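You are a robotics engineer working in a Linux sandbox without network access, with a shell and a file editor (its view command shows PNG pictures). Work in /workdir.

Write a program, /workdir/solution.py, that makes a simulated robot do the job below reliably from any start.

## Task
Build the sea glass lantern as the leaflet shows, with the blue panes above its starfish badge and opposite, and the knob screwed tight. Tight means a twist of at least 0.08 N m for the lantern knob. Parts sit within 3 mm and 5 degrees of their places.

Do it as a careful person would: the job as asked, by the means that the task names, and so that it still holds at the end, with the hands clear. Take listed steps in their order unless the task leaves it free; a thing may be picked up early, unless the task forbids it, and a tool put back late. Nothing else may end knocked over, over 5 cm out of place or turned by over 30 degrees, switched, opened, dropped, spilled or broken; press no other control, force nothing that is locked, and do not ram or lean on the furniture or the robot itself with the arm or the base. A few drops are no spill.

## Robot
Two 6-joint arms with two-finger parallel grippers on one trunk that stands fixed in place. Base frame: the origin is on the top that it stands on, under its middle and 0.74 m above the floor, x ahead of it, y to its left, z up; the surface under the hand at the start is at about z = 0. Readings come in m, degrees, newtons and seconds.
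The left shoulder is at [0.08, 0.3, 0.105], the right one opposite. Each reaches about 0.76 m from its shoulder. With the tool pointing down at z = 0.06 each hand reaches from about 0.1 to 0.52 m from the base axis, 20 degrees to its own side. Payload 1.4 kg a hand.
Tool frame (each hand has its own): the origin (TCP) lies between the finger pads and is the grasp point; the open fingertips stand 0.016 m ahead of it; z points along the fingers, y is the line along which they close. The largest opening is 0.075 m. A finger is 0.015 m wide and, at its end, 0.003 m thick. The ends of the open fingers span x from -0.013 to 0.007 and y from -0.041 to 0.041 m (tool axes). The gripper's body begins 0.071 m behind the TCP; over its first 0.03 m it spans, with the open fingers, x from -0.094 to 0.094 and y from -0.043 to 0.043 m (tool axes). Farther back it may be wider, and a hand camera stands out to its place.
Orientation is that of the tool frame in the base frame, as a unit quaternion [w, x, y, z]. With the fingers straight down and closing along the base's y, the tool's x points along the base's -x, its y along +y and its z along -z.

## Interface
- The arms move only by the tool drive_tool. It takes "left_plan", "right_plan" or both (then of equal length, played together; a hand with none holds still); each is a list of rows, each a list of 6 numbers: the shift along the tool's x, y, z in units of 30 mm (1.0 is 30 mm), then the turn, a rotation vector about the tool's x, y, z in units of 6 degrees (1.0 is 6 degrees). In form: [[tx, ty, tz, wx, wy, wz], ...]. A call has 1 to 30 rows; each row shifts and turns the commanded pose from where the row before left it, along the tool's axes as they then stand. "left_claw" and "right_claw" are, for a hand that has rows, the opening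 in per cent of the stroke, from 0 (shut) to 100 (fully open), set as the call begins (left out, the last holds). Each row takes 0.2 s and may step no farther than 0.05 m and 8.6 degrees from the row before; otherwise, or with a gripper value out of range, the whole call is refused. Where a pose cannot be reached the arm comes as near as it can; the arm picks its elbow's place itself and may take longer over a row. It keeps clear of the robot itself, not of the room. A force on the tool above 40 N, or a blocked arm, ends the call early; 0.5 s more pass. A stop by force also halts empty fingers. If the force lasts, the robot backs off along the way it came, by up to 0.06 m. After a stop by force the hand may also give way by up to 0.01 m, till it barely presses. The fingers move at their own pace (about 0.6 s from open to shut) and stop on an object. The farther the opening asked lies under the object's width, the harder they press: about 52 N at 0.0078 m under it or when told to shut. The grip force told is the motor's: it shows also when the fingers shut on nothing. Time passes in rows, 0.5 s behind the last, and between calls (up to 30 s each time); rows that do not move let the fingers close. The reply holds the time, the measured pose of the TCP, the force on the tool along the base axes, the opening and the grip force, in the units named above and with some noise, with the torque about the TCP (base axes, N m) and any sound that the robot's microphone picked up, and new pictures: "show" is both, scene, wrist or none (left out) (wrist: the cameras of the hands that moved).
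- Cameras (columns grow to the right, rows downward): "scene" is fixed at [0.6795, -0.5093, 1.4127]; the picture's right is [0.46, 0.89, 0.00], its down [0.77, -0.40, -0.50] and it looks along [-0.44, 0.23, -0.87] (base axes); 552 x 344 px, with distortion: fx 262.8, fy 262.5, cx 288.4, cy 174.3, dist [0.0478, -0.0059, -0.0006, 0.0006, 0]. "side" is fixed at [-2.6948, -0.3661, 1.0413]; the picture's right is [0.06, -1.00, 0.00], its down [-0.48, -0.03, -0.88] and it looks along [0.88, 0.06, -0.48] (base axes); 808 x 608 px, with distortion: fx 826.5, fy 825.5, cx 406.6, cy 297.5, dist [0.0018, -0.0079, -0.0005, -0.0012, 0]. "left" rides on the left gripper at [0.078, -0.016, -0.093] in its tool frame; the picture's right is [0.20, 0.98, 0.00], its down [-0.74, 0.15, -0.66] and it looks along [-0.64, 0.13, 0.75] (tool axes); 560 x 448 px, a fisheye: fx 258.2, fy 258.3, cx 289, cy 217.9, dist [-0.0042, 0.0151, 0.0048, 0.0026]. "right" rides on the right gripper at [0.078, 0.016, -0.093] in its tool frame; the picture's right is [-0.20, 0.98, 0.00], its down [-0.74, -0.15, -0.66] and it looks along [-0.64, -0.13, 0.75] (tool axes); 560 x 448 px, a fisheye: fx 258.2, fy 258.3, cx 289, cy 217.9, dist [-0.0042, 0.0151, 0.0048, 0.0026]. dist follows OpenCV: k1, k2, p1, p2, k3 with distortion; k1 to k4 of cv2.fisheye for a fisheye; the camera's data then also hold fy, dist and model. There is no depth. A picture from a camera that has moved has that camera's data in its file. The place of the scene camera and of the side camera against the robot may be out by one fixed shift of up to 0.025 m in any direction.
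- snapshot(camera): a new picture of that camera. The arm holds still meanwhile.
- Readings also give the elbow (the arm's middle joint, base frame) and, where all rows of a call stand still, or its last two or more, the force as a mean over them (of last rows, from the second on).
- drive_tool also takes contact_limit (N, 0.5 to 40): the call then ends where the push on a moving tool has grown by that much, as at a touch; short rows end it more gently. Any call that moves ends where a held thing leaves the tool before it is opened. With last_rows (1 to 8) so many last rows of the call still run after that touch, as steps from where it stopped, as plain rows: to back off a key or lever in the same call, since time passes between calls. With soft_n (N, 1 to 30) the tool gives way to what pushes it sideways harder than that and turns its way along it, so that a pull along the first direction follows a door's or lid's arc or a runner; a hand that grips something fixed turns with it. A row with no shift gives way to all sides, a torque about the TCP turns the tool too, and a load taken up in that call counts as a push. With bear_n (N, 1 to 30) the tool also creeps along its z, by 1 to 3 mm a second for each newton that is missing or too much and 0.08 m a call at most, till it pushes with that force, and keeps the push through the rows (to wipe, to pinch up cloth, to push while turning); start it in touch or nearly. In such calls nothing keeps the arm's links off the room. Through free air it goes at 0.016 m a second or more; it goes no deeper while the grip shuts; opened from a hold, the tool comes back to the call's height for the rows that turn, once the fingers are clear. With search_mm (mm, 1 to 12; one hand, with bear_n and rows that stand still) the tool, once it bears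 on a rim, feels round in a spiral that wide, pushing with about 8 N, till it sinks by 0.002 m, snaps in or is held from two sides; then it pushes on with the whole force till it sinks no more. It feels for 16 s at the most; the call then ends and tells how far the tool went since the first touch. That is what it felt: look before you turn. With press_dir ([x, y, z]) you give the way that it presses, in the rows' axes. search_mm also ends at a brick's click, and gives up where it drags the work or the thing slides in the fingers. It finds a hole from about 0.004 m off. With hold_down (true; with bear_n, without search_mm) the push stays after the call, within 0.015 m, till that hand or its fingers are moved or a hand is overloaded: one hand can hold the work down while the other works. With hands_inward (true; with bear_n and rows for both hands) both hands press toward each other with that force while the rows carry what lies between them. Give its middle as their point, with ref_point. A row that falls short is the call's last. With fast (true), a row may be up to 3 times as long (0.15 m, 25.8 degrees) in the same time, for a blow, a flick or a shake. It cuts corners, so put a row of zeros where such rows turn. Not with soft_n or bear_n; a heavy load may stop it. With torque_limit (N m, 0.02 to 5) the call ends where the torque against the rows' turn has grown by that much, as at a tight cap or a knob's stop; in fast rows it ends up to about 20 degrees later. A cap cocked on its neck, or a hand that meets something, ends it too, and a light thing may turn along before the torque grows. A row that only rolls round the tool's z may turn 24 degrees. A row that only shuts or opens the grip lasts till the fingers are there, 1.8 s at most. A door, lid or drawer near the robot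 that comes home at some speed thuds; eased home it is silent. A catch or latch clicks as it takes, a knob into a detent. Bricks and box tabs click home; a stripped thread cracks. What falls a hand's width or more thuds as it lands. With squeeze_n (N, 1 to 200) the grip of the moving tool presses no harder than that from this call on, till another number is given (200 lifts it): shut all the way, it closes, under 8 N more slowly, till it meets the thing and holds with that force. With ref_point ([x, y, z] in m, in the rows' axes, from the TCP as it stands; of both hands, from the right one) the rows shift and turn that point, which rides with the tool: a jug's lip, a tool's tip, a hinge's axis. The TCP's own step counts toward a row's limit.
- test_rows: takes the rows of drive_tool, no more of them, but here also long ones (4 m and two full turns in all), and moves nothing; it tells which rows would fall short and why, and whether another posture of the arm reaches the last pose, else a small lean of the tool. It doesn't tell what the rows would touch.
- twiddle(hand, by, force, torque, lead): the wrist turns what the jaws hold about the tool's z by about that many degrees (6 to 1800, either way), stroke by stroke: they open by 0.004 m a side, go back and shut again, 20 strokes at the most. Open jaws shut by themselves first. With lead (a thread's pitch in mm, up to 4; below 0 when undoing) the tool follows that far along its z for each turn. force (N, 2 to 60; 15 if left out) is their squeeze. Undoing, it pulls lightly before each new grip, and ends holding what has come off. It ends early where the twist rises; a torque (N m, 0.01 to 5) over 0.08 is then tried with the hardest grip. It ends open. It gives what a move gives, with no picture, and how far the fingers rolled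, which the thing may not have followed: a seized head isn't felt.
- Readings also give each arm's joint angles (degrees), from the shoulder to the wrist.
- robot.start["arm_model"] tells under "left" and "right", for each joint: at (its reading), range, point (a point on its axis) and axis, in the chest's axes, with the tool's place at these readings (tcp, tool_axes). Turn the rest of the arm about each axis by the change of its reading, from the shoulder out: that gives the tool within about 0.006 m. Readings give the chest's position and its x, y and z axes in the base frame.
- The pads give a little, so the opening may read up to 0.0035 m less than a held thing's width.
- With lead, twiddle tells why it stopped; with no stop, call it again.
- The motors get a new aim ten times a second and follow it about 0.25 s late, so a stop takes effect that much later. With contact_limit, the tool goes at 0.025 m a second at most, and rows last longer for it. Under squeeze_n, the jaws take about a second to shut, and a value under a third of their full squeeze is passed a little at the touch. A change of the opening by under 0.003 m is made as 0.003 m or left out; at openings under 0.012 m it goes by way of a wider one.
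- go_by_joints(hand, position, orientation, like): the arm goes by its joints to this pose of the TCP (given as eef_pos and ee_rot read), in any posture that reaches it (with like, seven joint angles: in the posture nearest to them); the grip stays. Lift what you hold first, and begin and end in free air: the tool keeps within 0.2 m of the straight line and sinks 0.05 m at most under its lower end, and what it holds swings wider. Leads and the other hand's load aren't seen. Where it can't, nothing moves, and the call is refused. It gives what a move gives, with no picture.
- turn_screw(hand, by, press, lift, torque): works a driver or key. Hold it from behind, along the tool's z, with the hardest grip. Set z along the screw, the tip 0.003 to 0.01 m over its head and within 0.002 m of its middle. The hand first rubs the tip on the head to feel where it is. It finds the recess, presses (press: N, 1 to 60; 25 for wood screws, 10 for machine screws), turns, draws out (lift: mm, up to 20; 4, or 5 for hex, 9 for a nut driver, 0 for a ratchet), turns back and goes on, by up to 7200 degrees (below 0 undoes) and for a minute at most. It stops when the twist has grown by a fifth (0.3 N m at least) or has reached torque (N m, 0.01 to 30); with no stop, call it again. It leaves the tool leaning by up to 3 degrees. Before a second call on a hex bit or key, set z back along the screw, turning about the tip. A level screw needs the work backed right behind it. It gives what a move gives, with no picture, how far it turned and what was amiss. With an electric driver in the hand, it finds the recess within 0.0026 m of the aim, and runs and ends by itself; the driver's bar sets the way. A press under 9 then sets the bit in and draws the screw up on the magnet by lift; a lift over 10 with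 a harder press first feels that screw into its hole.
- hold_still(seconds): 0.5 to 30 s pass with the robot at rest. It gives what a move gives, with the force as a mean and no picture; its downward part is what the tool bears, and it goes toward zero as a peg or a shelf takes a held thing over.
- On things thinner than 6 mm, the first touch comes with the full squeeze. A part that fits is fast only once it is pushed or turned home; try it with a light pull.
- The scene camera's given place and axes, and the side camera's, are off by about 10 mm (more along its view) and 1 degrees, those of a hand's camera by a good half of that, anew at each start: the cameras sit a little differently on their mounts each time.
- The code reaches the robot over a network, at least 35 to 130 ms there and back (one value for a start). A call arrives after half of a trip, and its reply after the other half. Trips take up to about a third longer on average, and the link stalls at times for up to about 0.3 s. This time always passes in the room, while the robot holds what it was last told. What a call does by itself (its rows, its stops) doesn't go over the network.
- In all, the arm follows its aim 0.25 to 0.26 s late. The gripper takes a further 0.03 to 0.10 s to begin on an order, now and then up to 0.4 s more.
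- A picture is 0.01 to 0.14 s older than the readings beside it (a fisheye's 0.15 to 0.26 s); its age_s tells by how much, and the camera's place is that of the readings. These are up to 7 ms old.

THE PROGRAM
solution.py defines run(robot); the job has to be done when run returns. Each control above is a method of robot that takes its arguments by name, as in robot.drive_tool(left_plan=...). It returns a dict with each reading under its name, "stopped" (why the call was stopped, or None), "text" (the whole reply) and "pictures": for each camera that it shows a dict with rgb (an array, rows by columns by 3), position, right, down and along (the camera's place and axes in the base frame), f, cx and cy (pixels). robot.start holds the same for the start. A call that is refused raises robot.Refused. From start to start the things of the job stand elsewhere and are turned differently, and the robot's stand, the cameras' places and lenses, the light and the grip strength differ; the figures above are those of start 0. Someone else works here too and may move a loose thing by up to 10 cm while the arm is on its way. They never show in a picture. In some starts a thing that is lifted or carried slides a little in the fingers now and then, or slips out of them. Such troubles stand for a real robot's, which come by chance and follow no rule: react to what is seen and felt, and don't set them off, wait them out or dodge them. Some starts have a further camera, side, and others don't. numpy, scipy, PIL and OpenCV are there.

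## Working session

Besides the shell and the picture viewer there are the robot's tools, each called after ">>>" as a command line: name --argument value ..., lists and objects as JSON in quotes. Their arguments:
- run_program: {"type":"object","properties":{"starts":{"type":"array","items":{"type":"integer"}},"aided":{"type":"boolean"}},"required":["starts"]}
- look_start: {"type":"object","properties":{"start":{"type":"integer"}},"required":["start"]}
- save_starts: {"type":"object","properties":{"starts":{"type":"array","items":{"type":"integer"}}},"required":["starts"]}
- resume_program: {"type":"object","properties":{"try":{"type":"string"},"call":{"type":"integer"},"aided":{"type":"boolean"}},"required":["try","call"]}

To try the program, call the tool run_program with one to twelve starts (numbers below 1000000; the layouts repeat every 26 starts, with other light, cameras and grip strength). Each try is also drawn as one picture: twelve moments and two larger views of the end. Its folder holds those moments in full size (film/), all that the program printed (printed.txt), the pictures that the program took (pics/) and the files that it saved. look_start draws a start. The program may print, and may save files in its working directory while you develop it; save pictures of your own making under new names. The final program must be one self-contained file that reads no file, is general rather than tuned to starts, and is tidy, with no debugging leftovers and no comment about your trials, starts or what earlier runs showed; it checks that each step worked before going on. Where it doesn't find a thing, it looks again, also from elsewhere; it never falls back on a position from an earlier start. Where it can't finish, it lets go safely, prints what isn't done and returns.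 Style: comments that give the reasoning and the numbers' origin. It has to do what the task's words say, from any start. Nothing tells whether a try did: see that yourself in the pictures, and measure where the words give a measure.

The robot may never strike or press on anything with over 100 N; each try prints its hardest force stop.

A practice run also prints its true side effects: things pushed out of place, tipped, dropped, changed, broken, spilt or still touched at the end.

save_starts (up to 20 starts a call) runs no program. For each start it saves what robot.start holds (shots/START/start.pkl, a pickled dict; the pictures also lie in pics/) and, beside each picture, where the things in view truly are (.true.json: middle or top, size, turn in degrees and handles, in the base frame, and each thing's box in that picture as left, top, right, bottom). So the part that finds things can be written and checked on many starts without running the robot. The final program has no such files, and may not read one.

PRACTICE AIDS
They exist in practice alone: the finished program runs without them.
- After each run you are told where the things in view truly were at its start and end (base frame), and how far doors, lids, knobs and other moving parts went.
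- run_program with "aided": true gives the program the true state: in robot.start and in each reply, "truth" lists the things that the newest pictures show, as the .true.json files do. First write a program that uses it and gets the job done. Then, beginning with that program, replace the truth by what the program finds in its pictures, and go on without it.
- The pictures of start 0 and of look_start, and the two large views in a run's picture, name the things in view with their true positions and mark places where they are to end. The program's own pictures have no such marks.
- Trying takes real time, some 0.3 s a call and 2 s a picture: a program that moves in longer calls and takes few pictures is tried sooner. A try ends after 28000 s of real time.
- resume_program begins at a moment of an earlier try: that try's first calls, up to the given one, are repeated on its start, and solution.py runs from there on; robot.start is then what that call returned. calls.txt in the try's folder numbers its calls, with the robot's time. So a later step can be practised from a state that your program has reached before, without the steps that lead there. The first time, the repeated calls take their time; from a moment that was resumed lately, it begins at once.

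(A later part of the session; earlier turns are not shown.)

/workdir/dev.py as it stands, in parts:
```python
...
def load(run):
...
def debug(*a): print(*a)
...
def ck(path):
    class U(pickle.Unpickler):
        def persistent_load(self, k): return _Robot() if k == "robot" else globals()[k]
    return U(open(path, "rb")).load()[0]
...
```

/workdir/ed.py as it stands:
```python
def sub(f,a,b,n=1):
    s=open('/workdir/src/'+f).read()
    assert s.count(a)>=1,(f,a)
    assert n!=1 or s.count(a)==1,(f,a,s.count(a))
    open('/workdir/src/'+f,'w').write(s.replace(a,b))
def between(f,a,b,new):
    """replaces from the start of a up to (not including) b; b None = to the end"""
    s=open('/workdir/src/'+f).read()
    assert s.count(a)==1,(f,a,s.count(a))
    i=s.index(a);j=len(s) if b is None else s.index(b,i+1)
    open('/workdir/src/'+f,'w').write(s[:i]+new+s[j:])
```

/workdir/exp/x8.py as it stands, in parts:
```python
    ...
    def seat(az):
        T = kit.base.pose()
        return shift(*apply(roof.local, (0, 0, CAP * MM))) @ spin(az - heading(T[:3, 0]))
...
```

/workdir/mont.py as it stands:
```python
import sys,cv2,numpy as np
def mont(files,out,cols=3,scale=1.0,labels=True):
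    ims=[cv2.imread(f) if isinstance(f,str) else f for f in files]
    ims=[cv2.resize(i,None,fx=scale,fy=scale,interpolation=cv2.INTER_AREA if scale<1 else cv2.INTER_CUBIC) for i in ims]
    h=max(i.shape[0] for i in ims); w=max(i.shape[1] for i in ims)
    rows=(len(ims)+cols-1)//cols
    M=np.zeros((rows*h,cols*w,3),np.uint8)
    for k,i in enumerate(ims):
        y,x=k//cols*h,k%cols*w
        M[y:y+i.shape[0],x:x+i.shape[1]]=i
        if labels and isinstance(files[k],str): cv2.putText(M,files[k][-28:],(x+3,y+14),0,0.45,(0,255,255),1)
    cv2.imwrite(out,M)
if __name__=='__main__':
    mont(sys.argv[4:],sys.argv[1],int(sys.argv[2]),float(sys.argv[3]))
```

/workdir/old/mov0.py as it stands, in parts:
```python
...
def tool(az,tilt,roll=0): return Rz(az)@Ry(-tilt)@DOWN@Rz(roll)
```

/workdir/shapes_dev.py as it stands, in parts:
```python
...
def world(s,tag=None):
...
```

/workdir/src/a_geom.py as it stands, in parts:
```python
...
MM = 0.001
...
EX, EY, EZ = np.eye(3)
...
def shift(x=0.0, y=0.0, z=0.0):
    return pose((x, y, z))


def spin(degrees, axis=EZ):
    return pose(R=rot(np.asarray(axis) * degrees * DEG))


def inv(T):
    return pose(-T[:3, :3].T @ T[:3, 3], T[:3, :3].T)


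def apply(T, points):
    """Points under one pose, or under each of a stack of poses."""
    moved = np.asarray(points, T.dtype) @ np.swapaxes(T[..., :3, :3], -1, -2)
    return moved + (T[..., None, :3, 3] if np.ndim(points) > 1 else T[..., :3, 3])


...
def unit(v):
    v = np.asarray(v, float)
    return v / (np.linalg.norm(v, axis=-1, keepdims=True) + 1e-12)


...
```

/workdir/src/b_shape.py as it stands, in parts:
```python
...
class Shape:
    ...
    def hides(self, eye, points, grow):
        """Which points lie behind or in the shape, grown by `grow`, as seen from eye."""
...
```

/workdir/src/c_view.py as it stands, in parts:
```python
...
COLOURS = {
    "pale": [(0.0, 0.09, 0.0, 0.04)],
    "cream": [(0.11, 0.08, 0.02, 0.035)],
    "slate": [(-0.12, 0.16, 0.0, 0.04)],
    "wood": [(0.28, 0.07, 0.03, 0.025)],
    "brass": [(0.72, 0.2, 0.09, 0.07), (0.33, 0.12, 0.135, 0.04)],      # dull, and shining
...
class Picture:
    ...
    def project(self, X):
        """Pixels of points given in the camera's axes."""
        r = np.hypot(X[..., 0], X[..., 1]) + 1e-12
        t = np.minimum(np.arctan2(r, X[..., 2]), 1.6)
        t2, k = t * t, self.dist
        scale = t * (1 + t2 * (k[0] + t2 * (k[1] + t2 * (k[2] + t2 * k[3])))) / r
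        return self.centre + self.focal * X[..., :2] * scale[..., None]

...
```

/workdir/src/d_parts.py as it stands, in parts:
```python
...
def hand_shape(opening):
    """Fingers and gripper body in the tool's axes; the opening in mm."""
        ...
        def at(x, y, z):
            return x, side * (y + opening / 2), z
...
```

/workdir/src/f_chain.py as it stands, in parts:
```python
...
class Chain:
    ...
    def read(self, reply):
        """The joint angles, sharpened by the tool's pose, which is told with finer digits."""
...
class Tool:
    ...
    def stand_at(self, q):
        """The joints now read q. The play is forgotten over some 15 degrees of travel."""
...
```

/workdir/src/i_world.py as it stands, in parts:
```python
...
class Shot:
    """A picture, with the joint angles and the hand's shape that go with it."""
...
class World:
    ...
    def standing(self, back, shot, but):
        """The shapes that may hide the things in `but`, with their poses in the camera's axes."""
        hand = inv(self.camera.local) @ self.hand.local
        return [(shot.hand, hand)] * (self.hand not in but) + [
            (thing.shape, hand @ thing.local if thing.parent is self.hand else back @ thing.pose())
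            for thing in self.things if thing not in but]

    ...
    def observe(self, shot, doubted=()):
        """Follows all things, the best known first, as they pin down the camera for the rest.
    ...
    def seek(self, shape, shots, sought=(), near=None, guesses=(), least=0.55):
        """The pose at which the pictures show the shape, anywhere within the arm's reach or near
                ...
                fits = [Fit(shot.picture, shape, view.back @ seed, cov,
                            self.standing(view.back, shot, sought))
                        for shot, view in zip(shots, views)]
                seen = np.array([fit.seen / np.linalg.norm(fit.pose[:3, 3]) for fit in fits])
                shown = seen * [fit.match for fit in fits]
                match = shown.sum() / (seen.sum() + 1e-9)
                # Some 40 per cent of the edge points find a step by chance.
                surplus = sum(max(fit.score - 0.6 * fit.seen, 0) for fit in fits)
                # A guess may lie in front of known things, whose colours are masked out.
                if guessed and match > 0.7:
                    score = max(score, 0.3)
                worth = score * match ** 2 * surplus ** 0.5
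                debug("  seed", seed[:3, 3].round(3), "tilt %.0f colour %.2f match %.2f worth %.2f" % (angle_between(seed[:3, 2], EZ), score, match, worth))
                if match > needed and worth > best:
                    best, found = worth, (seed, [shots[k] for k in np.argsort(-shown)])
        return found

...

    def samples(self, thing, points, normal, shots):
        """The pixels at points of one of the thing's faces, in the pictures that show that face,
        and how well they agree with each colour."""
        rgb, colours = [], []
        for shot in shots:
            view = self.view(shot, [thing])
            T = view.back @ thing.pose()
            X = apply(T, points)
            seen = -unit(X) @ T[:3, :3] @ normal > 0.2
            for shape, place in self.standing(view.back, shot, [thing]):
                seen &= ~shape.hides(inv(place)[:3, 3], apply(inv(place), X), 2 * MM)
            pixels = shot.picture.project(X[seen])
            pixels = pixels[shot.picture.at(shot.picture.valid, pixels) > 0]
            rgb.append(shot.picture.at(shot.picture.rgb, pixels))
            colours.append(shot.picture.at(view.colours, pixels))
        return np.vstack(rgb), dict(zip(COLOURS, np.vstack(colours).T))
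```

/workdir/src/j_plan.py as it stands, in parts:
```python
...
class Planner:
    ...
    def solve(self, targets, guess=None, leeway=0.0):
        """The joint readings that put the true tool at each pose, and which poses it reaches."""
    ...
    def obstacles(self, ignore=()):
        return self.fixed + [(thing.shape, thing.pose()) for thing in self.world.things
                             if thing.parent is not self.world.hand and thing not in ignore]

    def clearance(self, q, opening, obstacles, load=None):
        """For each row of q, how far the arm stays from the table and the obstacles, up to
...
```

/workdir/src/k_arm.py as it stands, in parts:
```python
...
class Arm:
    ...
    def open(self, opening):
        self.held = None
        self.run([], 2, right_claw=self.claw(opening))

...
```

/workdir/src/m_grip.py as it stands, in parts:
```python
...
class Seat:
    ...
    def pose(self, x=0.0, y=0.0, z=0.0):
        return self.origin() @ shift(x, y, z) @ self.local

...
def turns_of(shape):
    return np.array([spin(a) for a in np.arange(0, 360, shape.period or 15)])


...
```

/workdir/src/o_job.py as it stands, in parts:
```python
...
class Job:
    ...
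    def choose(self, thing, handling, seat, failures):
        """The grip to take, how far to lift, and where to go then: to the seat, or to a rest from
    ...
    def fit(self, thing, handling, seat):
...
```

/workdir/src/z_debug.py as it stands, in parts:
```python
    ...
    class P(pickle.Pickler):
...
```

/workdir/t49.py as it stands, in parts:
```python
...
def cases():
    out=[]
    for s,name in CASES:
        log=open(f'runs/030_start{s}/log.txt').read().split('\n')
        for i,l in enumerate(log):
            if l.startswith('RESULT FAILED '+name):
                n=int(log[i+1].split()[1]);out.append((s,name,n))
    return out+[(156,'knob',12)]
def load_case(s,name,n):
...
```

```bash
cd /workdir && cat src/b_shape.py src/c_view.py; grep -n "DROP\|refind\|LANDED\|RESULT" runs/030_start12/log.txt | cut -c1-200
```

```text
# ----------------------------------------------------------------------------------------------
# Shapes: convex solids (for hiding and for collisions) and edges (to be matched in pictures).
# ----------------------------------------------------------------------------------------------

CORNERS = ((1, 1), (-1, 1), (-1, -1), (1, -1))


class Shape:
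    """Built from measures in mm, kept in m. `dark` is the side of an edge known to be darker."""

    def __init__(self, paint="pale", period=90, tilts=(0,), rough=1):
        self.paint = paint              # the colour of the solids added next
        self.period = period            # the turn about z after which it looks the same; 0: round
        self.tilts = tilts              # the turns about x at which it can rest on a table
        self.rough = rough              # how much less exact than usual its measures are
        self.solids = []                # (convex hull, colour)
        self.mantles = []               # round walls, whose outline depends on the view
        self.points, self.tangents, self.dark = (np.zeros((0, 3)) for _ in range(3))
        self.line = np.zeros(0, int)    # which edge each point belongs to
        self.lines = 0
        self.blunt = []                 # the edges that show only where they bound the shape
        self.glossy = False

    def solid(self, corners):
        self.solids.append((ConvexHull(np.array(corners, float) * MM), self.paint))

    def block(self, x, y, z):
        self.solid([(a, b, c) for a in x for b in y for c in z])

    def drum(self, *rims):
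        """A convex round solid through rims given as (radius, z)."""
        a = np.arange(16) * np.pi / 8
        self.solid([(r * np.cos(t), r * np.sin(t), z) for r, z in rims for t in a])

    def tube(self, inner, outer, z):
        for k in range(8):
            a = (k + np.array([0, 0.5, 1])) * np.pi / 4
            wall = [(outer, t) for t in a] + [(inner / np.cos(np.pi / 8), t) for t in a[::2]]
            self.solid([(r * np.cos(t), r * np.sin(t), h) for r, t in wall for h in z])

    def _add(self, points, tangents, dark):
        self.points = np.vstack([self.points, points * MM])
        self.tangents = np.vstack([self.tangents, np.broadcast_to(unit(tangents), points.shape)])
        self.dark = np.vstack([self.dark, np.broadcast_to(dark, points.shape)])
        self.line = np.r_[self.line, np.full(len(points), self.lines)]
        self.lines += 1

    def edge(self, a, b, count, dark=(0, 0, 0)):
        a, b = np.array(a, float), np.array(b, float)
        share = (np.arange(count) + 1.0) / (count + 1)
        self._add(a + share[:, None] * (b - a), b - a, np.array(dark, float))

    def square(self, half, z, count, at=(0, 0), dark=0):
        """The four sides of a level square; dark is +1 for darker inside, -1 for outside."""
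        for k in range(4):
            out, side = rot(EZ * k * np.pi / 2)[:, :2].T
            middle = np.array([*at, z]) + half * out
            self.edge(middle - half * side, middle + half * side, count, -dark * out)

    def rectangle(self, x, y, z):
        for k in (0, 1):
            self.edge((x[0], y[k], z), (x[1], y[k], z), int(x[1] - x[0]) // 12 + 1)
            self.edge((x[k], y[0], z), (x[k], y[1], z), int(y[1] - y[0]) // 12 + 1)

    def uprights(self, half, z, count):
        for x, y in CORNERS:
            self.edge((x * half, y * half, z[0]), (x * half, y * half, z[1]), count)

    def circle(self, radius, z, count, dark=0):
        for a in np.split(np.arange(count) * 2 * np.pi / count, 4):
            out = np.c_[np.cos(a), np.sin(a), 0 * a]
            self._add(radius * out + z * EZ, np.cross(EZ, out), -dark * out)

    def shoulder(self, radius, z, count):
        self.circle(radius, z, count)
        self.blunt += range(self.lines - 4, self.lines)

    def mantle(self, low, high, count):
        """The wall between two rims, each (radius, z)."""
        self.mantles.append((np.array(low) * MM, np.array(high) * MM, count))

    def include(self, other, T):
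        """Adds another shape's solids and straight edges, at pose T."""
        self.solids += [(ConvexHull(apply(T, hull.points)), paint) for hull, paint in other.solids]
        for k in range(other.lines):
            on = other.line == k
            self._add(apply(T, other.points[on]) / MM, other.tangents[on] @ T[:3, :3].T,
                      other.dark[on] @ T[:3, :3].T)

    def finish(self):
        """Packs the solids' planes into arrays, padded with planes that cut nothing."""
        planes = [np.unique(hull.equations.round(7), axis=0) for hull, _ in self.solids]
        self.normals = np.zeros((len(planes), max(map(len, planes)), 3), np.float32)
        self.offsets = np.ones(self.normals.shape[:2], np.float32)
        for k, own in enumerate(planes):
            self.normals[k, :len(own)], self.offsets[k, :len(own)] = own[:, :3], -own[:, 3]
        self.corners = np.vstack([hull.points for hull, _ in self.solids])
        self.low, self.high = self.corners.min(0), self.corners.max(0)
        self.middle = (self.low + self.high) / 2
        self.radius = np.linalg.norm(self.corners - self.middle, axis=1).max()
        self.loose = self.radius < 0.1      # a part, not the base, a board or the leaflet
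        return self

    @cached_property
    def skin(self):
        """Points strewn evenly over the surface, with their normals and colours."""
        triangles = np.vstack([hull.points[hull.simplices] for hull, _ in self.solids])
        normals = np.vstack([hull.equations[:, :3] for hull, _ in self.solids])
        paints = np.concatenate([[list(COLOURS).index(paint)] * hull.nsimplex
                                 for hull, paint in self.solids])
        sides = triangles[:, 1:] - triangles[:, :1]
        area = np.linalg.norm(np.cross(sides[:, 0], sides[:, 1]), axis=1)
        random = np.random.default_rng(0)
        k = random.choice(len(area), 3000, p=area / area.sum())
        points = (random.dirichlet((1, 1, 1), len(k))[:, None] @ triangles[k])[:, 0]
        bare = self.distance(points + 0.2 * MM * normals[k]) > 0
        return points[bare], normals[k][bare], paints[k][bare]

    @cached_property
    def cloud(self):
        """Corners and surface points some 6 mm apart, to be tested against other shapes."""
        points = np.vstack([self.corners, self.points, self.skin[0]])
        return points[np.unique(np.floor(points / (6 * MM)), axis=0, return_index=True)[1]]

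    def resting(self, yaw, tilt):
        """The pose in which it lies on the plane z = 0, with its middle over the origin."""
        T = spin(yaw) @ spin(tilt, EX)
        return shift(*-apply(T, self.middle)[:2], -apply(T, self.corners)[:, 2].min()) @ T

    def edges(self, eye):
        """Points, tangents, dark sides and edge numbers, with the outlines as seen from eye."""
        parts = [(self.points, self.tangents, self.dark, self.line)]
        for k, ((r0, z0), (r1, z1), count) in enumerate(self.mantles):
            # The line of sight grazes a cone where it lies in the cone's tangent plane.
            reach = (r0 + (r1 - r0) * (eye[2] - z0) / (z1 - z0)) / (np.hypot(*eye[:2]) + 1e-9)
            for side in (0, 1) if abs(reach) < 0.9 else ():
                a = np.arctan2(eye[1], eye[0]) + (2 * side - 1) * np.arccos(reach)
                out = np.array([np.cos(a), np.sin(a), 0])
                low, high = r0 * out + z0 * EZ, r1 * out + z1 * EZ
                points = low + np.outer((np.arange(count) + 1.0) / (count + 1), high - low)
                parts.append((points, np.tile(unit(high - low), (count, 1)), points * 0,
                              np.full(count, self.lines + 2 * k + side)))
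        return [np.concatenate(column) for column in zip(*parts)]

    def shows(self, eye, points, line):
        """Which of its own edge points can be made out from eye."""
        behind = points + np.isin(line, self.blunt)[:, None] * 3 * MM * unit(points - eye)
        shown = ~self.hides(eye, behind, -0.15 * MM)
        if self.glossy:     # a face seen at under 12 degrees mirrors what is around it
            on = np.abs(points @ self.normals[0].T - self.offsets[0]) < 0.01 * MM
            shown &= (on * (unit(eye - points) @ self.normals[0].T)).max(1) > 0.2
        return shown

    def hides(self, eye, points, grow):
        """Which points lie behind or in the shape, grown by `grow`, as seen from eye."""
        rays = points - eye
        share = np.clip(rays @ (self.middle - eye) / (rays * rays).sum(1), 0, 1)
        miss = np.linalg.norm(eye + share[:, None] * rays - self.middle, axis=1)
        near = np.flatnonzero(miss < self.radius + 2 * abs(grow))
        hidden = np.zeros(len(points), bool)
        if len(near):
            room = (self.offsets + grow - self.normals @ eye).astype(np.float32)[..., None]
            slope = self.normals @ rays[near].T.astype(np.float32)
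            slope[slope == 0] = 1e-12
            cut = room / slope
            enter = np.maximum(np.where(slope < 0, cut, 0).max(1), 0)
            leave = np.minimum(np.where(slope > 0, cut, 1).min(1), 1)
            hidden[near] = (enter < leave).any(0)
        return hidden

    def distance(self, points):
        """A lower bound of each point's distance from the shape; below zero inside."""
        gaps = self.normals @ points.T.astype(np.float32) - self.offsets[..., None]
        return gaps.max(1).min(0)
# ----------------------------------------------------------------------------------------------
# Pictures of a hand's fisheye camera.
# ----------------------------------------------------------------------------------------------

# Each colour's mean and spread in warmth, (R - B) / max, and in greenness, (G - (R + B) / 2) / max,
# in a picture balanced so that the lantern base's top is white.
COLOURS = {
    "pale": [(0.0, 0.09, 0.0, 0.04)],
    "cream": [(0.11, 0.08, 0.02, 0.035)],
    "slate": [(-0.12, 0.16, 0.0, 0.04)],
    "wood": [(0.28, 0.07, 0.03, 0.025)],
    "brass": [(0.72, 0.2, 0.09, 0.07), (0.33, 0.12, 0.135, 0.04)],      # dull, and shining
    "flame": [(0.48, 0.12, 0.04, 0.04)],
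    "teal": [(-0.3, 0.1, 0.135, 0.05)],
    "blue": [(-0.5, 0.25, -0.03, 0.06)],
    "green": [(0.05, 0.12, 0.33, 0.15)],
}
COLOURS["glass"] = COLOURS["blue"] + COLOURS["green"]


class Picture:
    def __init__(self, data):
        self.focal = np.array([data["f"], data.get("fy", data["f"])])
        self.centre = np.array([data["cx"], data["cy"]])
        self.dist = np.array(data["dist"], float)
        self.rgb = np.asarray(data["rgb"], np.float32)[..., :3]
        # Edges are sought in brightness and two colour differences. Shading and wood grain
        # hardly show in the latter, so they count a little more.
        mix = np.array([[0.3, 0.5, 0.2], [0.9, -0.9, 0], [0.45, 0.45, -0.9]], np.float32)
        self.channels = self.rgb @ mix.T
        rows, columns = np.indices(self.rgb.shape[:2])
        lit = cv2.blur(self.rgb.max(2), (3, 3)) > 12
        rim = np.hypot(columns - self.centre[0], rows - self.centre[1]) > 0.95 * self.focal[0]
        self.valid = cv2.erode((lit | ~rim).astype(np.uint8), np.ones((7, 7), np.uint8),
                               borderValue=0, borderType=cv2.BORDER_CONSTANT)

    def colours(self, white):
        """How well each pixel agrees with each of the colours, from 0 to 1."""
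        r, g, b = np.moveaxis(cv2.GaussianBlur(self.rgb, (0, 0), 0.8) / np.float32(white), 2, 0)
        top = np.maximum(np.maximum(r, g), b) + 1e-3
        warm, green = (r - b) / top, (g - (r + b) / 2) / top
        return np.stack([np.max([np.exp(-0.5 * (((warm - w) / dw) ** 2 + ((green - n) / dn) ** 2) ** 2 / 3)
                                 for w, dw, n, dn in kinds], 0) for kinds in COLOURS.values()], 2)

    def project(self, X):
        """Pixels of points given in the camera's axes."""
        r = np.hypot(X[..., 0], X[..., 1]) + 1e-12
        t = np.minimum(np.arctan2(r, X[..., 2]), 1.6)
        t2, k = t * t, self.dist
        scale = t * (1 + t2 * (k[0] + t2 * (k[1] + t2 * (k[2] + t2 * k[3])))) / r
        return self.centre + self.focal * X[..., :2] * scale[..., None]

    def rays(self, pixels):
        xy = (np.asarray(pixels, float) - self.centre) / self.focal
        d = np.linalg.norm(xy, axis=-1) + 1e-12
        t, k = d, self.dist
        for _ in range(8):
            t2 = t * t
            t = d / (1 + t2 * (k[0] + t2 * (k[1] + t2 * (k[2] + t2 * k[3]))))
        return np.concatenate([xy * (np.sin(t) / d)[..., None], np.cos(t)[..., None]], -1)

    def at(self, image, pixels):
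        """The image's values at the nearest pixels; zero outside."""
        x, y = np.rint(pixels[..., 0]).astype(int), np.rint(pixels[..., 1]).astype(int)
        inside = (x >= 0) & (y >= 0) & (x < image.shape[1]) & (y < image.shape[0])
        values = image[np.where(inside, y, 0), np.where(inside, x, 0)]
        values[~inside] = 0
        return values

    def peaks(self, pixels, normals, dark, reach):
        """The sharpest steps within `reach` pixels across each edge point: their offsets and
        their strengths (0 to 1). A step of the wrong sense counts as none."""
        across = np.arange(-2 * reach - 3, 2 * reach + 4) / 2
        total = 0
        for along in (-1.2, 0, 1.2):
            spots = (pixels + along * normals[:, ::-1] * (1, -1))[:, None] \
                + across[:, None] * normals[:, None]
            total = total + cv2.remap(self.channels, spots.astype(np.float32), None,
                                      cv2.INTER_CUBIC, borderMode=cv2.BORDER_REPLICATE)
        kernel = np.array([[-0.5, -1.5, -2, 0, 2, 1.5, 0.5]], np.float32) / 19.5
        change = cv2.filter2D(total, -1, kernel)[:, 3:-3]           # grey levels per pixel
        size = np.where(change[..., 0] * dark[:, None] > 0, 0, np.linalg.norm(change, axis=2))
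        before, top, after = size[:, :-2], size[:, 1:-1], size[:, 2:]
        where = across[4:-4] + 0.25 * (before - after) / np.minimum(before - 2 * top + after, -1e-6)
        # Grain gives steps of about 1.5; a plain edge gives 5 to 40.
        strength = ((top > before) & (top >= after)) * np.clip((top - 1.5) / (top + 5), 0, 1)
        best = np.argsort(-strength, 1)[:, :2 + reach // 3]
        return (np.take_along_axis(a, best, 1).astype(np.float32)
                for a in (where.clip(-reach, reach), strength))
93:refind candle holder moved 0.8 tilt 2 at [0.197, -0.064, 0.02]
134:RESULT ok candle holder False
158:refind candle moved 26.4 tilt 90 at [0.231, -0.113, 0.028]
173:DROP candle row 6 of 24 at [0.29, -0.137, 0.062] call 50
209:refind candle moved 10.7 tilt 82 at [0.271, -0.161, 0.023]
241:refind candle moved 16.8 tilt 97 at [0.262, -0.175, 0.021]
292:refind candle moved 16.2 tilt 89 at [0.343, -0.401, 0.021]
348:refind candle moved 18.4 tilt 90 at [0.345, -0.373, 0.02]
404:refind candle moved 2.4 tilt 88 at [0.329, -0.395, 0.02]
440:RESULT ok candle True
477:RESULT ok post False
496:DROP post row 12 of 19 at [0.454, -0.124, 0.189] call 171
553:refind post moved 65.4 tilt 88 at [0.329, -0.116, 0.009]
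583:refind post moved 2.7 tilt 89 at [0.329, -0.117, 0.008]
615:refind post moved 7.4 tilt 90 at [0.328, -0.116, 0.017]
647:refind post moved 4.6 tilt 90 at [0.329, -0.117, 0.005]
649:RESULT FAILED post True post: the hand finds no way to take the post to its place 
687:RESULT ok post False
704:DROP post row 1 of 17 at [0.552, -0.439, 0.048] call 242
760:refind post moved 76.1 tilt 92 at [0.486, -0.454, 0.012]
792:refind post moved 0.6 tilt 91 at [0.485, -0.453, 0.012]
822:refind post moved 0.4 tilt 90 at [0.485, -0.453, 0.012]
854:refind post moved 0.4 tilt 90 at [0.485, -0.453, 0.012]
856:RESULT FAILED post True post: the hand finds no way to take the post to its place 
873:DROP blue pane row 2 of 35 at [0.179, 0.037, 0.044] call 297
908:refind blue pane moved 10.5 tilt 88 at [0.171, 0.024, 0.018]
909:LANDED blue pane [[0.754, 0.007, 0.657, 0.141], [-0.657, -0.001, 0.754, -0.012], [0.006, -1.0, 0.003, 0.023]]
926:DROP green pane row 5 of 16 at [0.168, 0.005, 0.129] call 318
983:refind green pane moved 249.3 tilt 0 at [0.421, -0.215, 0.079]
984:LANDED green pane [[0.714, -0.7, 0.018, 0.42], [0.7, 0.714, -0.02, -0.214], [0.001, 0.027, 1.0, 0.027]]
1001:DROP top frame row 19 of 28 at [0.344, -0.158, 0.201] call 343
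1058:refind top frame moved 91.3 tilt 8 at [0.28, -0.146, 0.036]
1115:refind base moved 0.1 tilt 0 at [0.388, -0.181, 0.069]
1213:refind base moved 0.0 tilt 0 at [0.388, -0.181, 0.069]
1310:refind base moved 0.1 tilt 0 at [0.388, -0.181, 0.069]
1393:RESULT FAILED top frame True top frame: the top frame is not to be seen 
1470:refind roof moved 0.5 tilt 0 at [0.29, -0.371, 0.031]
1543:refind base moved 0.2 tilt 0 at [0.389, -0.182, 0.095]
1612:refind roof moved 197.0 tilt 1 at [0.281, -0.069, 0.04]
1630:RESULT FAILED roof False roof: the base is not where it was 
1670:refind knob moved 3.4 tilt 7 at [0.475, -0.41, 0.026]
1685:DROP knob row 4 of 10 at [0.389, -0.396, 0.099] call 592
1706:refind base moved 0.0 tilt 0 at [0.388, -0.182, 0.07]
1751:refind knob moved 85.9 tilt 93 at [0.333, -0.464, 0.016]
1807:refind knob moved 0.3 tilt 92 at [0.243, -0.073, 0.023]
2066:RESULT FAILED knob True knob: the base is not to be seen 
```

```bash
cd /workdir && cp -r src old/src_ctx11 && python - <<'E'
from ed import *
sub('i_world.py','''                # A guess may lie in front of known things, whose colours are masked out.
                if guessed and match > 0.7:
                    score = max(score, 0.3)
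''','''                # A guess may lie in front of known things, which the search masks out.
                if guessed and match > 0.7:
                    score = max(score, 0.4 * self.tint(shape, [fit.pose for fit in fits], shots, views, sought))
''')
between('i_world.py','    def samples(self',None,'''    def in_sight(self, T, points, normals, shot, view, sought):
        """Which points on the surface of a thing at pose T, in the camera's axes, the picture
        shows, and their pixels."""
        X = apply(T, points)
        pixels = shot.picture.project(X)
        seen = (-unit(X) @ T[:3, :3] * normals).sum(1) > 0.2
        for shape, place in self.standing(view.back, shot, sought):
            seen &= ~shape.hides(inv(place)[:3, 3], apply(inv(place), X), 2 * MM)
        seen &= shot.picture.at(shot.picture.valid, pixels) > 0
        return seen, pixels[seen]

    def tint(self, shape, poses, shots, views, sought):
        """How well a shape, at its pose in each picture, shows its own colours."""
        points, normals, paints = (a[:400] for a in shape.skin)
        agreed = []
        for T, shot, view in zip(poses, shots, views):
            seen, pixels = self.in_sight(T, points, normals, shot, view, sought)
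            agreed += list(np.choose(paints[seen], shot.picture.at(view.colours, pixels).T))
        debug("  tint", len(agreed), "%.2f" % (sum(agreed) / (len(agreed) + 5)))
        return sum(agreed) / (len(agreed) + 5)

    def samples(self, thing, points, normal, shots):
        """The pixels at points of one of the thing's faces, in the pictures that show that face,
        and how well they agree with each colour."""
        rgb, colours = [], []
        for shot in shots:
            view = self.view(shot, [thing])
            pixels = self.in_sight(view.back @ thing.pose(), points, normal, shot, view, [thing])[1]
            rgb.append(shot.picture.at(shot.picture.rgb, pixels))
            colours.append(shot.picture.at(view.colours, pixels))
        return np.vstack(rgb), dict(zip(COLOURS, np.vstack(colours).T))
''')
E
cat > t50.py <<'E'
"""tint of true and false seat guesses"""
from dev import *
def shot_of(run,n):
    d=pickle.load(open(f'runs/{run}/L{n:03d}.pkl','rb'))
    return Shot(Picture(d['data']),d['q'],hand_shape(round(d['opening']/MM,1)))
def feed(job,run,ns):
    out=[]
    for n in ns:
        s=shot_of(run,n);job.world.tool.stand_at(s.q);job.world.hand.shape=s.hand;job.world.observe(s);out.append(s)
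    return out
def looks(run,a,b):
    """numbers of the looks between two log lines"""
    L=open(f'runs/{run}/log.txt').read().split('\n')[a:b]
    return [int(l.split()[0][1:]) for l in L if l.startswith('   L')]
if __name__=='__main__':
    job=ck('runs/030_start7/ck_drop30.pkl');parts,h,seat=job.todo[0];t=job.kit.holder
    S=feed(job,'030_start7',range(12,18))
    for sh in (S[2:4],S[4:6]):
        f=job.world.seek(t.shape,sh,[t],np.array([0.35,-0.1,0.02]),[seat.pose()]);print('->',f and f[0][:3,3])
    job=ck('runs/030_start12/ck_drop%d.pkl'%321);parts,h,seat=job.todo[0]
    t=[p for p in job.kit.panes if p not in job.world.things][0]
    ns=looks('030_start12',926,983);print(ns)
    S=feed(job,'030_start12',ns)
    f=job.world.seek(t.shape,S[-2:],[t],seat.pose()[:3,3],[seat.pose()]);print('->',f and f[0][:3,3])
E
ls runs/030_start12/ck_*; python t50.py
```

```text
runs/030_start12/ck_1.pkl
runs/030_start12/ck_11.pkl
runs/030_start12/ck_12.pkl
runs/030_start12/ck_13.pkl
runs/030_start12/ck_2.pkl
runs/030_start12/ck_3.pkl
runs/030_start12/ck_4.pkl
runs/030_start12/ck_5.pkl
runs/030_start12/ck_6.pkl
runs/030_start12/ck_7.pkl
runs/030_start12/ck_9.pkl
runs/030_start12/ck_drop174.pkl
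runs/030_start12/ck_drop245.pkl
runs/030_start12/ck_drop300.pkl
runs/030_start12/ck_drop321.pkl
runs/030_start12/ck_drop346.pkl
runs/030_start12/ck_drop53.pkl
runs/030_start12/ck_drop595.pkl
  seed [ 0.335 -0.066  0.035] tilt 169 colour 0.27 match 0.84 worth 1.21
  seed [ 0.346 -0.067  0.035] tilt 109 colour 0.26 match 0.54 worth 0.38
  seed [ 0.328 -0.07   0.036] tilt 96 colour 0.25 match 0.58 worth 0.45
  seed [ 0.337 -0.071  0.032] tilt 58 colour 0.24 match 0.60 worth 0.63
  seed [ 0.338 -0.065  0.012] tilt 16 colour 0.19 match 0.96 worth 1.94
  tint 116 0.18
  seed [ 0.392 -0.183  0.032] tilt 0 colour 0.07 match 0.79 worth 0.35
  seed [ 0.335 -0.066  0.035] tilt 169 colour 0.27 match 0.84 worth 1.21
  seed [ 0.346 -0.067  0.035] tilt 109 colour 0.26 match 0.54 worth 0.38
  seed [ 0.328 -0.07   0.036] tilt 96 colour 0.25 match 0.58 worth 0.45
  seed [ 0.337 -0.071  0.032] tilt 58 colour 0.24 match 0.60 worth 0.63
  seed [ 0.338 -0.065  0.012] tilt 16 colour 0.19 match 0.96 worth 1.94
  tint 116 0.18
  seed [ 0.392 -0.183  0.032] tilt 0 colour 0.07 match 0.79 worth 0.35
-> [ 0.338 -0.065  0.012]
  seed [ 0.323 -0.025  0.018] tilt 137 colour 0.24 match 0.47 worth 0.11
  seed [ 0.328 -0.05   0.013] tilt 46 colour 0.23 match 0.78 worth 0.84
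  seed [ 0.326 -0.04   0.005] tilt 38 colour 0.22 match 0.79 worth 0.73
  seed [ 0.34  -0.067  0.03 ] tilt 123 colour 0.20 match 0.97 worth 0.95
  seed [ 0.333 -0.047  0.031] tilt 158 colour 0.18 match 0.79 worth 0.47
  seed [ 0.334 -0.032  0.028] tilt 137 colour 0.17 match 0.61 worth 0.23
  tint 195 0.05
  seed [ 0.392 -0.183  0.032] tilt 0 colour 0.02 match 0.74 worth 0.09
  seed [ 0.331 -0.047  0.01 ] tilt 42 colour 0.23 match 0.81 worth 0.94
  seed [ 0.323 -0.027  0.022] tilt 141 colour 0.23 match 0.52 worth 0.15
  seed [ 0.326 -0.039  0.005] tilt 39 colour 0.23 match 0.66 worth 0.37
  seed [ 0.331 -0.039  0.033] tilt 133 colour 0.22 match 0.64 worth 0.37
  seed [ 0.33  -0.035  0.028] tilt 143 colour 0.19 match 0.66 worth 0.32
  seed [ 0.337 -0.069  0.035] tilt 106 colour 0.16 match 0.92 worth 0.66
  tint 195 0.05
  seed [ 0.392 -0.183  0.032] tilt 0 colour 0.11 match 0.74 worth 0.49
-> [ 0.34  -0.067  0.03 ]
[129, 130, 131, 132, 133, 134]
  seed [ 0.492 -0.167 -0.008] tilt 5 colour 0.02 match 0.65 worth 0.03
  seed [ 0.471 -0.152  0.002] tilt 9 colour 0.02 match 0.55 worth 0.02
  seed [ 0.484 -0.238  0.005] tilt 10 colour 0.01 match 0.67 worth 0.03
  seed [ 0.558 -0.256  0.026] tilt 98 colour 0.01 match 0.77 worth 0.03
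  seed [ 0.438 -0.205  0.033] tilt 2 colour 0.01 match 0.69 worth 0.02
  seed [ 0.503 -0.191  0.002] tilt 4 colour 0.01 match 0.64 worth 0.02
  tint 317 0.01
  seed [ 0.421 -0.215  0.032] tilt 0 colour 0.01 match 0.79 worth 0.01
  seed [ 0.513 -0.2    0.003] tilt 80 colour 0.02 match 0.89 worth 0.08
  seed [ 0.525 -0.213  0.011] tilt 12 colour 0.02 match 0.62 worth 0.02
  seed [ 0.392 -0.238  0.034] tilt 12 colour 0.02 match 0.68 worth 0.05
  seed [ 0.446 -0.211  0.031] tilt 4 colour 0.02 match 0.64 worth 0.03
  seed [ 0.463 -0.237 -0.004] tilt 14 colour 0.02 match 0.58 worth 0.02
  seed [ 0.467 -0.154  0.038] tilt 90 colour 0.01 match 0.70 worth 0.02
  tint 317 0.01
  seed [ 0.421 -0.215  0.032] tilt 0 colour 0.01 match 0.79 worth 0.01
-> None
```

```bash
cd /workdir && cat > t51.py <<'E'
"""tint of parts that truly sit in their seats"""
from t50 import *
import dev,re,collections
res=collections.defaultdict(list)
dev.debug=lambda *a:None
for run in ['029_start159','029_start161','029_start163','029_start164','029_start166','029_start176']:
    L=open(f'runs/{run}/log.txt').read().split('\n')
    for i,l in enumerate(L):
        if l.startswith('CHECKPOINT'):
            k=l.split()[1];n=looks(run,0,i)[-1]
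            job=ck(f'runs/{run}/ck_{k}.pkl');t=job.fitted[-1][0];W=job.world
            s=shot_of(run,n);v=W.view(s,[t])
            res[t.name].append(W.tint(t.shape,[v.back@t.pose()],[s],[v],[t]))
for k,v in res.items(): print(k,np.round(v,2))
E
python t51.py
```

```text
candle holder [0.83 0.87 0.91 0.84 0.85 0.84]
candle [0.84 0.88 0.87 0.82 0.87 0.86]
post [0.68 0.76 0.74 0.71 0.69 0.71 0.77 0.75 0.64 0.62 0.73 0.6  0.75 0.79 0.82 0.79 0.7  0.62 0.76 0.67 0.7  0.66 0.73 0.75]
blue pane [0.74 0.66 0.69 0.66 0.76 0.64 0.77 0.67 0.75 0.65 0.68 0.65]
green pane [0.51 0.49 0.56 0.53 0.74 0.5  0.58 0.56 0.78 0.54 0.57 0.55]
top frame [0.92 0.92 0.93 0.93 0.94 0.93]
roof [0.86 0.89 0.91 0.91 0.92 0.86]
knob [0.82 0.79 0.78 0.79 0.77 0.76]
```

```bash
cd /workdir && python - <<'E'
from ed import *
sub('i_world.py','''                    score = max(score, 0.4 * self.tint(shape, [fit.pose for fit in fits], shots, views, sought))
''','''                    tint = self.tint(shape, [fit.pose for fit in fits], shots, views, sought)
                    score = max(score, 0.6 * min(tint, 0.5))
''')
E
python - <<'E'
import glob,re
for d in sorted(glob.glob('/workdir/runs/0*_start*')):
    if int(d.split('/')[-1][:3])<24: continue
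    try: L=open(d+'/log.txt').read().split('\n')
    except: continue
    cur=None;seq=[];out=[]
    for l in L+['===== end']:
        if l.startswith('====='):
            if cur and any(s.startswith('[') for s in seq) and any('go in' in s or 'sit' in s for s in seq): 
                t=''.join(seq);print(d.split('/')[-1],cur,t[:230])
            cur=l[6:];seq=[]
        elif l.startswith('TRIAL'): seq.append('t')
        elif l.startswith('TROUBLE'): seq.append('['+' '.join(l.split()[-3:])+']')
        elif l.startswith('choose'): seq.append('P')
        elif l.startswith('DROP'): seq.append('D')
        elif l.startswith(('GAVE','RESULT FAILED')): seq.append('FAIL')
E
```

```text
024_start108 top frame Ptttttttttt[not go in]t
025_start139 top frame Ptttttt[not go in]tttttttt[not go in]tPtttttttttt[not go in]tttttttttt[not go in][top frame down]tttttttttt[not go in][top frame down]tttttttttt[not go in]FAIL
025_start140 top frame Ptttttt[not go in]tttttttt[not go in]tPtttttttttt[not go in]tttttttttt[not go in][top frame down]tttttttttt[not go in][top frame down]tttttttttt[not go in]FAIL
025_start149 candle PtPtttttt[not go in]tttttttt[not go in]
026_start141 green pane tttttt[not go in]t[the measured one]t[to its place][to its place][to its place][to its place][to its place][to its place]
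026_start143 post Ptttttt[not go in]tt
028_start20 post Ptttttt[not go in]t
029_start162 blue pane Ptttttt[not go in]tttttttt[not go in]ttttttPtP
029_start165 post Ptttttt[not go in]ttttttt
029_start168 knob Ptttttt[not go in]tttttttt[not go in]tPt
030_start13 top frame Ptttttt[not go in]tttttttt[not go in]tPtttttttttt[not go in]tttttttttt[not go in][top frame down]FAIL
030_start9 knob PD[of the fingers]P[where it was]PtPtttttttttt[not go in]tttttttttt[not go in]tPt
```

```bash
cd /workdir && cat > t52.py <<'E'
"""richer grips on the failed-drop cases"""
from t49 import *
def tg(heights,tilts,depths,rolls=(0,)):
    return [(shift(z=h*MM)@spin(r)@spin(180-t,EY)@shift(2*MM,0,-d*MM),1) for h in heights for t in tilts for d in depths for r in rolls]
for c in cases():
    r=load_case(*c)
    if not r: continue
    job,t,h,seat=r;P=job.planner;T=t.pose();m=apply(T,t.shape.middle)
    if np.linalg.norm((m-job.world.chain.points[0])[:2])>0.6: continue
    line=f'{c} {m.round(3)}'
    for name,G,gap in ((('now',tg([60],range(-120,121,15),[10]),24),('narrow',tg([60],range(-120,121,15),[10]),10),('heights',tg([10,35,60,85,105],range(-135,136,15),[10]),24),
        ('heights narrow',tg([10,35,60,85,105],range(-135,136,15),[10]),10),('+shallow',tg([10,35,60,85,105],range(-135,136,15),[10,16]),10),('+roll',tg([10,35,60,85,105],range(-135,136,15),[10,16],(-20,0,20)),10))
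        if c[1]=='post' else (('now',tg([19],range(-165,166,15),[10]),26),('narrow',tg([19],range(-165,166,15),[10]),10),('shallow',tg([19],range(-165,166,15),[10,16]),10))):
        G=np.array([g for g,_ in G])
        hands=(T@turns_of(t.shape)[:,None]@G).reshape(-1,4,4)
        ok=(hands[:,2,2]<-0.2)&(np.abs(hands[:,2,1])<0.45)
        q,re=P.solve(hands[ok],None,3);g=P.clearance(q[re],h.width+gap*MM,P.obstacles([t])) if re.any() else np.zeros(1)-.099
        line+=f' | {name} {g.max()/MM:.1f} n{(g>0.001).sum()}'
    print(line)
E
python t52.py
```

```text
(2, 'post', 5) [ 0.178 -0.308  0.009] | now -9.3 n0 | narrow -9.3 n0 | heights -3.5 n0 | heights narrow -5.6 n0 | +shallow -4.0 n0 | +roll 4.2 n18
(5, 'post', 6) [ 0.45 -0.26  0.01] | now -4.1 n0 | narrow 1.9 n1 | heights 3.6 n2 | heights narrow 3.7 n5 | +shallow 9.4 n11 | +roll 9.4 n21
(6, 'post', 6) [ 0.241 -0.249  0.009] | now -1.7 n0 | narrow -1.7 n0 | heights 2.6 n1 | heights narrow 2.6 n1 | +shallow 6.3 n5 | +roll 6.3 n10
(12, 'post', 4) [ 0.327 -0.117  0.009] | now -7.5 n0 | narrow -5.1 n0 | heights -5.9 n0 | heights narrow -3.2 n0 | +shallow -2.4 n0 | +roll 1.5 n5
(12, 'post', 6) [ 0.486 -0.455  0.011] | now -5.1 n0 | narrow -2.0 n0 | heights -3.6 n0 | heights narrow -1.7 n0 | +shallow 3.6 n10 | +roll 5.0 n27
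(15, 'post', 4) [ 0.492 -0.223  0.009] | now -7.3 n0 | narrow -4.9 n0 | heights -5.9 n0 | heights narrow -3.5 n0 | +shallow -2.5 n0 | +roll -1.3 n0
(5, 'knob', 13) [ 0.452 -0.278  0.014] | now 1.2 n1 | narrow -1.4 n0 | shallow 3.1 n7
(156, 'knob', 12) [ 0.418 -0.285  0.016] | now -3.4 n0 | narrow -0.8 n0 | shallow 0.6 n0
```

```bash
cd /workdir && cat src/a_geom.py src/e_belief.py
```

```text
from collections import Counter
from contextlib import suppress
from functools import cached_property, lru_cache

import cv2
import numpy as np
from scipy.linalg import block_diag
from scipy.optimize import lsq_linear
from scipy.sparse.csgraph import dijkstra
from scipy.spatial import ConvexHull
from scipy.spatial.transform import Rotation

MM = 0.001
DEG = np.pi / 180
EX, EY, EZ = np.eye(3)


# ----------------------------------------------------------------------------------------------
# Poses. A pose is a 4 x 4 matrix; a twist is (shift, rotation vector).
# ----------------------------------------------------------------------------------------------

def rot(vector):
    return cv2.Rodrigues(np.asarray(vector, float))[0]


def rotvec(R):
    return Rotation.from_matrix(R).as_rotvec()


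def pose(position=(0, 0, 0), R=None):
    T = np.eye(4)
    T[:3, 3] = position
    if R is not None:
        T[:3, :3] = R
    return T


def shift(x=0.0, y=0.0, z=0.0):
    return pose((x, y, z))


def spin(degrees, axis=EZ):
    return pose(R=rot(np.asarray(axis) * degrees * DEG))


def inv(T):
    return pose(-T[:3, :3].T @ T[:3, 3], T[:3, :3].T)


def apply(T, points):
    """Points under one pose, or under each of a stack of poses."""
    moved = np.asarray(points, T.dtype) @ np.swapaxes(T[..., :3, :3], -1, -2)
    return moved + (T[..., None, :3, 3] if np.ndim(points) > 1 else T[..., :3, 3])


def from_twist(twist):
    return pose(twist[:3], rot(twist[3:]))


def to_twist(T):
    return np.r_[T[:3, 3], rotvec(T[:3, :3])]


def adjoint(T):
    """Carries a twist from T's own axes into the axes that T is given in."""
    A = np.zeros((6, 6))
    A[:3, :3] = A[3:, 3:] = T[:3, :3]
    A[:3, 3:] = np.cross(T[:3, 3], T[:3, :3].T).T
    return A


def unit(v):
    v = np.asarray(v, float)
    return v / (np.linalg.norm(v, axis=-1, keepdims=True) + 1e-12)


def wrap(degrees, period=360.0):
    return (degrees + period / 2) % period - period / 2


def heading(v):
    return np.arctan2(v[1], v[0]) / DEG


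def angle_between(a, b):
    return np.arccos(np.clip(unit(a) @ unit(b), -1, 1)) / DEG


def blend(A, B, share):
    """The pose that lies this share of the way from A to B."""
    turn = rotvec(B[:3, :3] @ A[:3, :3].T)
    return pose(A[:3, 3] + share * (B[:3, 3] - A[:3, 3]), rot(share * turn) @ A[:3, :3])




# ----------------------------------------------------------------------------------------------
# What is believed: one Kalman filter over the arm's faults and the poses of all things.
# ----------------------------------------------------------------------------------------------

def spread(shift_mm, turn_deg):
    """The covariance of a twist, from standard deviations (one, or one for each axis)."""
    sigma = np.r_[np.full(3, MM) * shift_mm, np.full(3, DEG) * turn_deg]
    return np.diag(sigma ** 2)


class Belief:
    def __init__(self):
        self.cov = np.zeros((0, 0))
        self.members = []

    def add(self, member, cov):
        self.members.append(member)
        self.cov = block_diag(self.cov, cov)
        return slice(len(self.cov) - len(cov), len(self.cov))

    def relation(self, frame, thing):
        """The thing's pose in a frame (None: the table's), and how the state bears on it."""
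        if frame is None:
            return thing.pose(), thing.gain()
        T = inv(frame.pose()) @ thing.pose()
        return T, thing.gain() - adjoint(inv(T)) @ frame.gain()

    def learn(self, gain, info, pull):
        """Takes in a measurement of gain @ state, given in information form."""
        PH = self.cov @ gain.T
        K = PH @ np.linalg.inv(np.eye(len(info)) + info @ gain @ PH)
        step = K @ pull
        self.cov -= K @ info @ PH.T
        self.cov = (self.cov + self.cov.T) / 2
        for member in self.members:
            member.nudge(step[member.slot])


class Thing:
    """A pose that rides on a parent (None: the table), with a shape."""

    def __init__(self, belief, name, shape, parent=None, local=np.eye(4), cov=np.zeros((6, 6))):
        self.belief, self.name, self.shape = belief, name, shape
        self.parent, self.local = parent, local
        self.slot = belief.add(self, cov)

    def nudge(self, step):
        self.local = self.local @ from_twist(step)

    def pose(self):
        return self.local if self.parent is None else self.parent.pose() @ self.local

    def gain(self):
        if self.parent is None:
            H = np.zeros((6, len(self.belief.cov)))
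        else:
            H = adjoint(inv(self.local)) @ self.parent.gain()
        H[:, self.slot] += np.eye(6)
        return H

    def put(self, parent, local, cov):
        """Forgets where the thing was."""
        self.parent, self.local = parent, local
        self.belief.cov[self.slot, :] = self.belief.cov[:, self.slot] = 0
        self.loosen(cov)

    def loosen(self, cov):
        self.belief.cov[self.slot, self.slot] += cov

    def turn(self, T):
        """Takes other axes for a thing that looks the same in them."""
        self.local, A, P = self.local @ T, adjoint(inv(T)), self.belief.cov
        P[self.slot, :] = A @ P[self.slot, :]
        P[:, self.slot] = P[:, self.slot] @ A.T

    def hand_over(self, parent):
        """Lets the thing ride on another parent from now on."""
        self.local, H = self.belief.relation(parent, self)
        self.parent = parent
        P = self.belief.cov
        P[self.slot, :] = H @ P
        P[:, self.slot] = P @ H.T

    def confine(self, frame, local, cov):
        """Learns that the thing lies at `local` in a frame, within cov."""
        T, H = self.belief.relation(frame, self)
        info = np.linalg.inv(cov)
        self.belief.learn(H, info, info @ to_twist(inv(T) @ local))
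```

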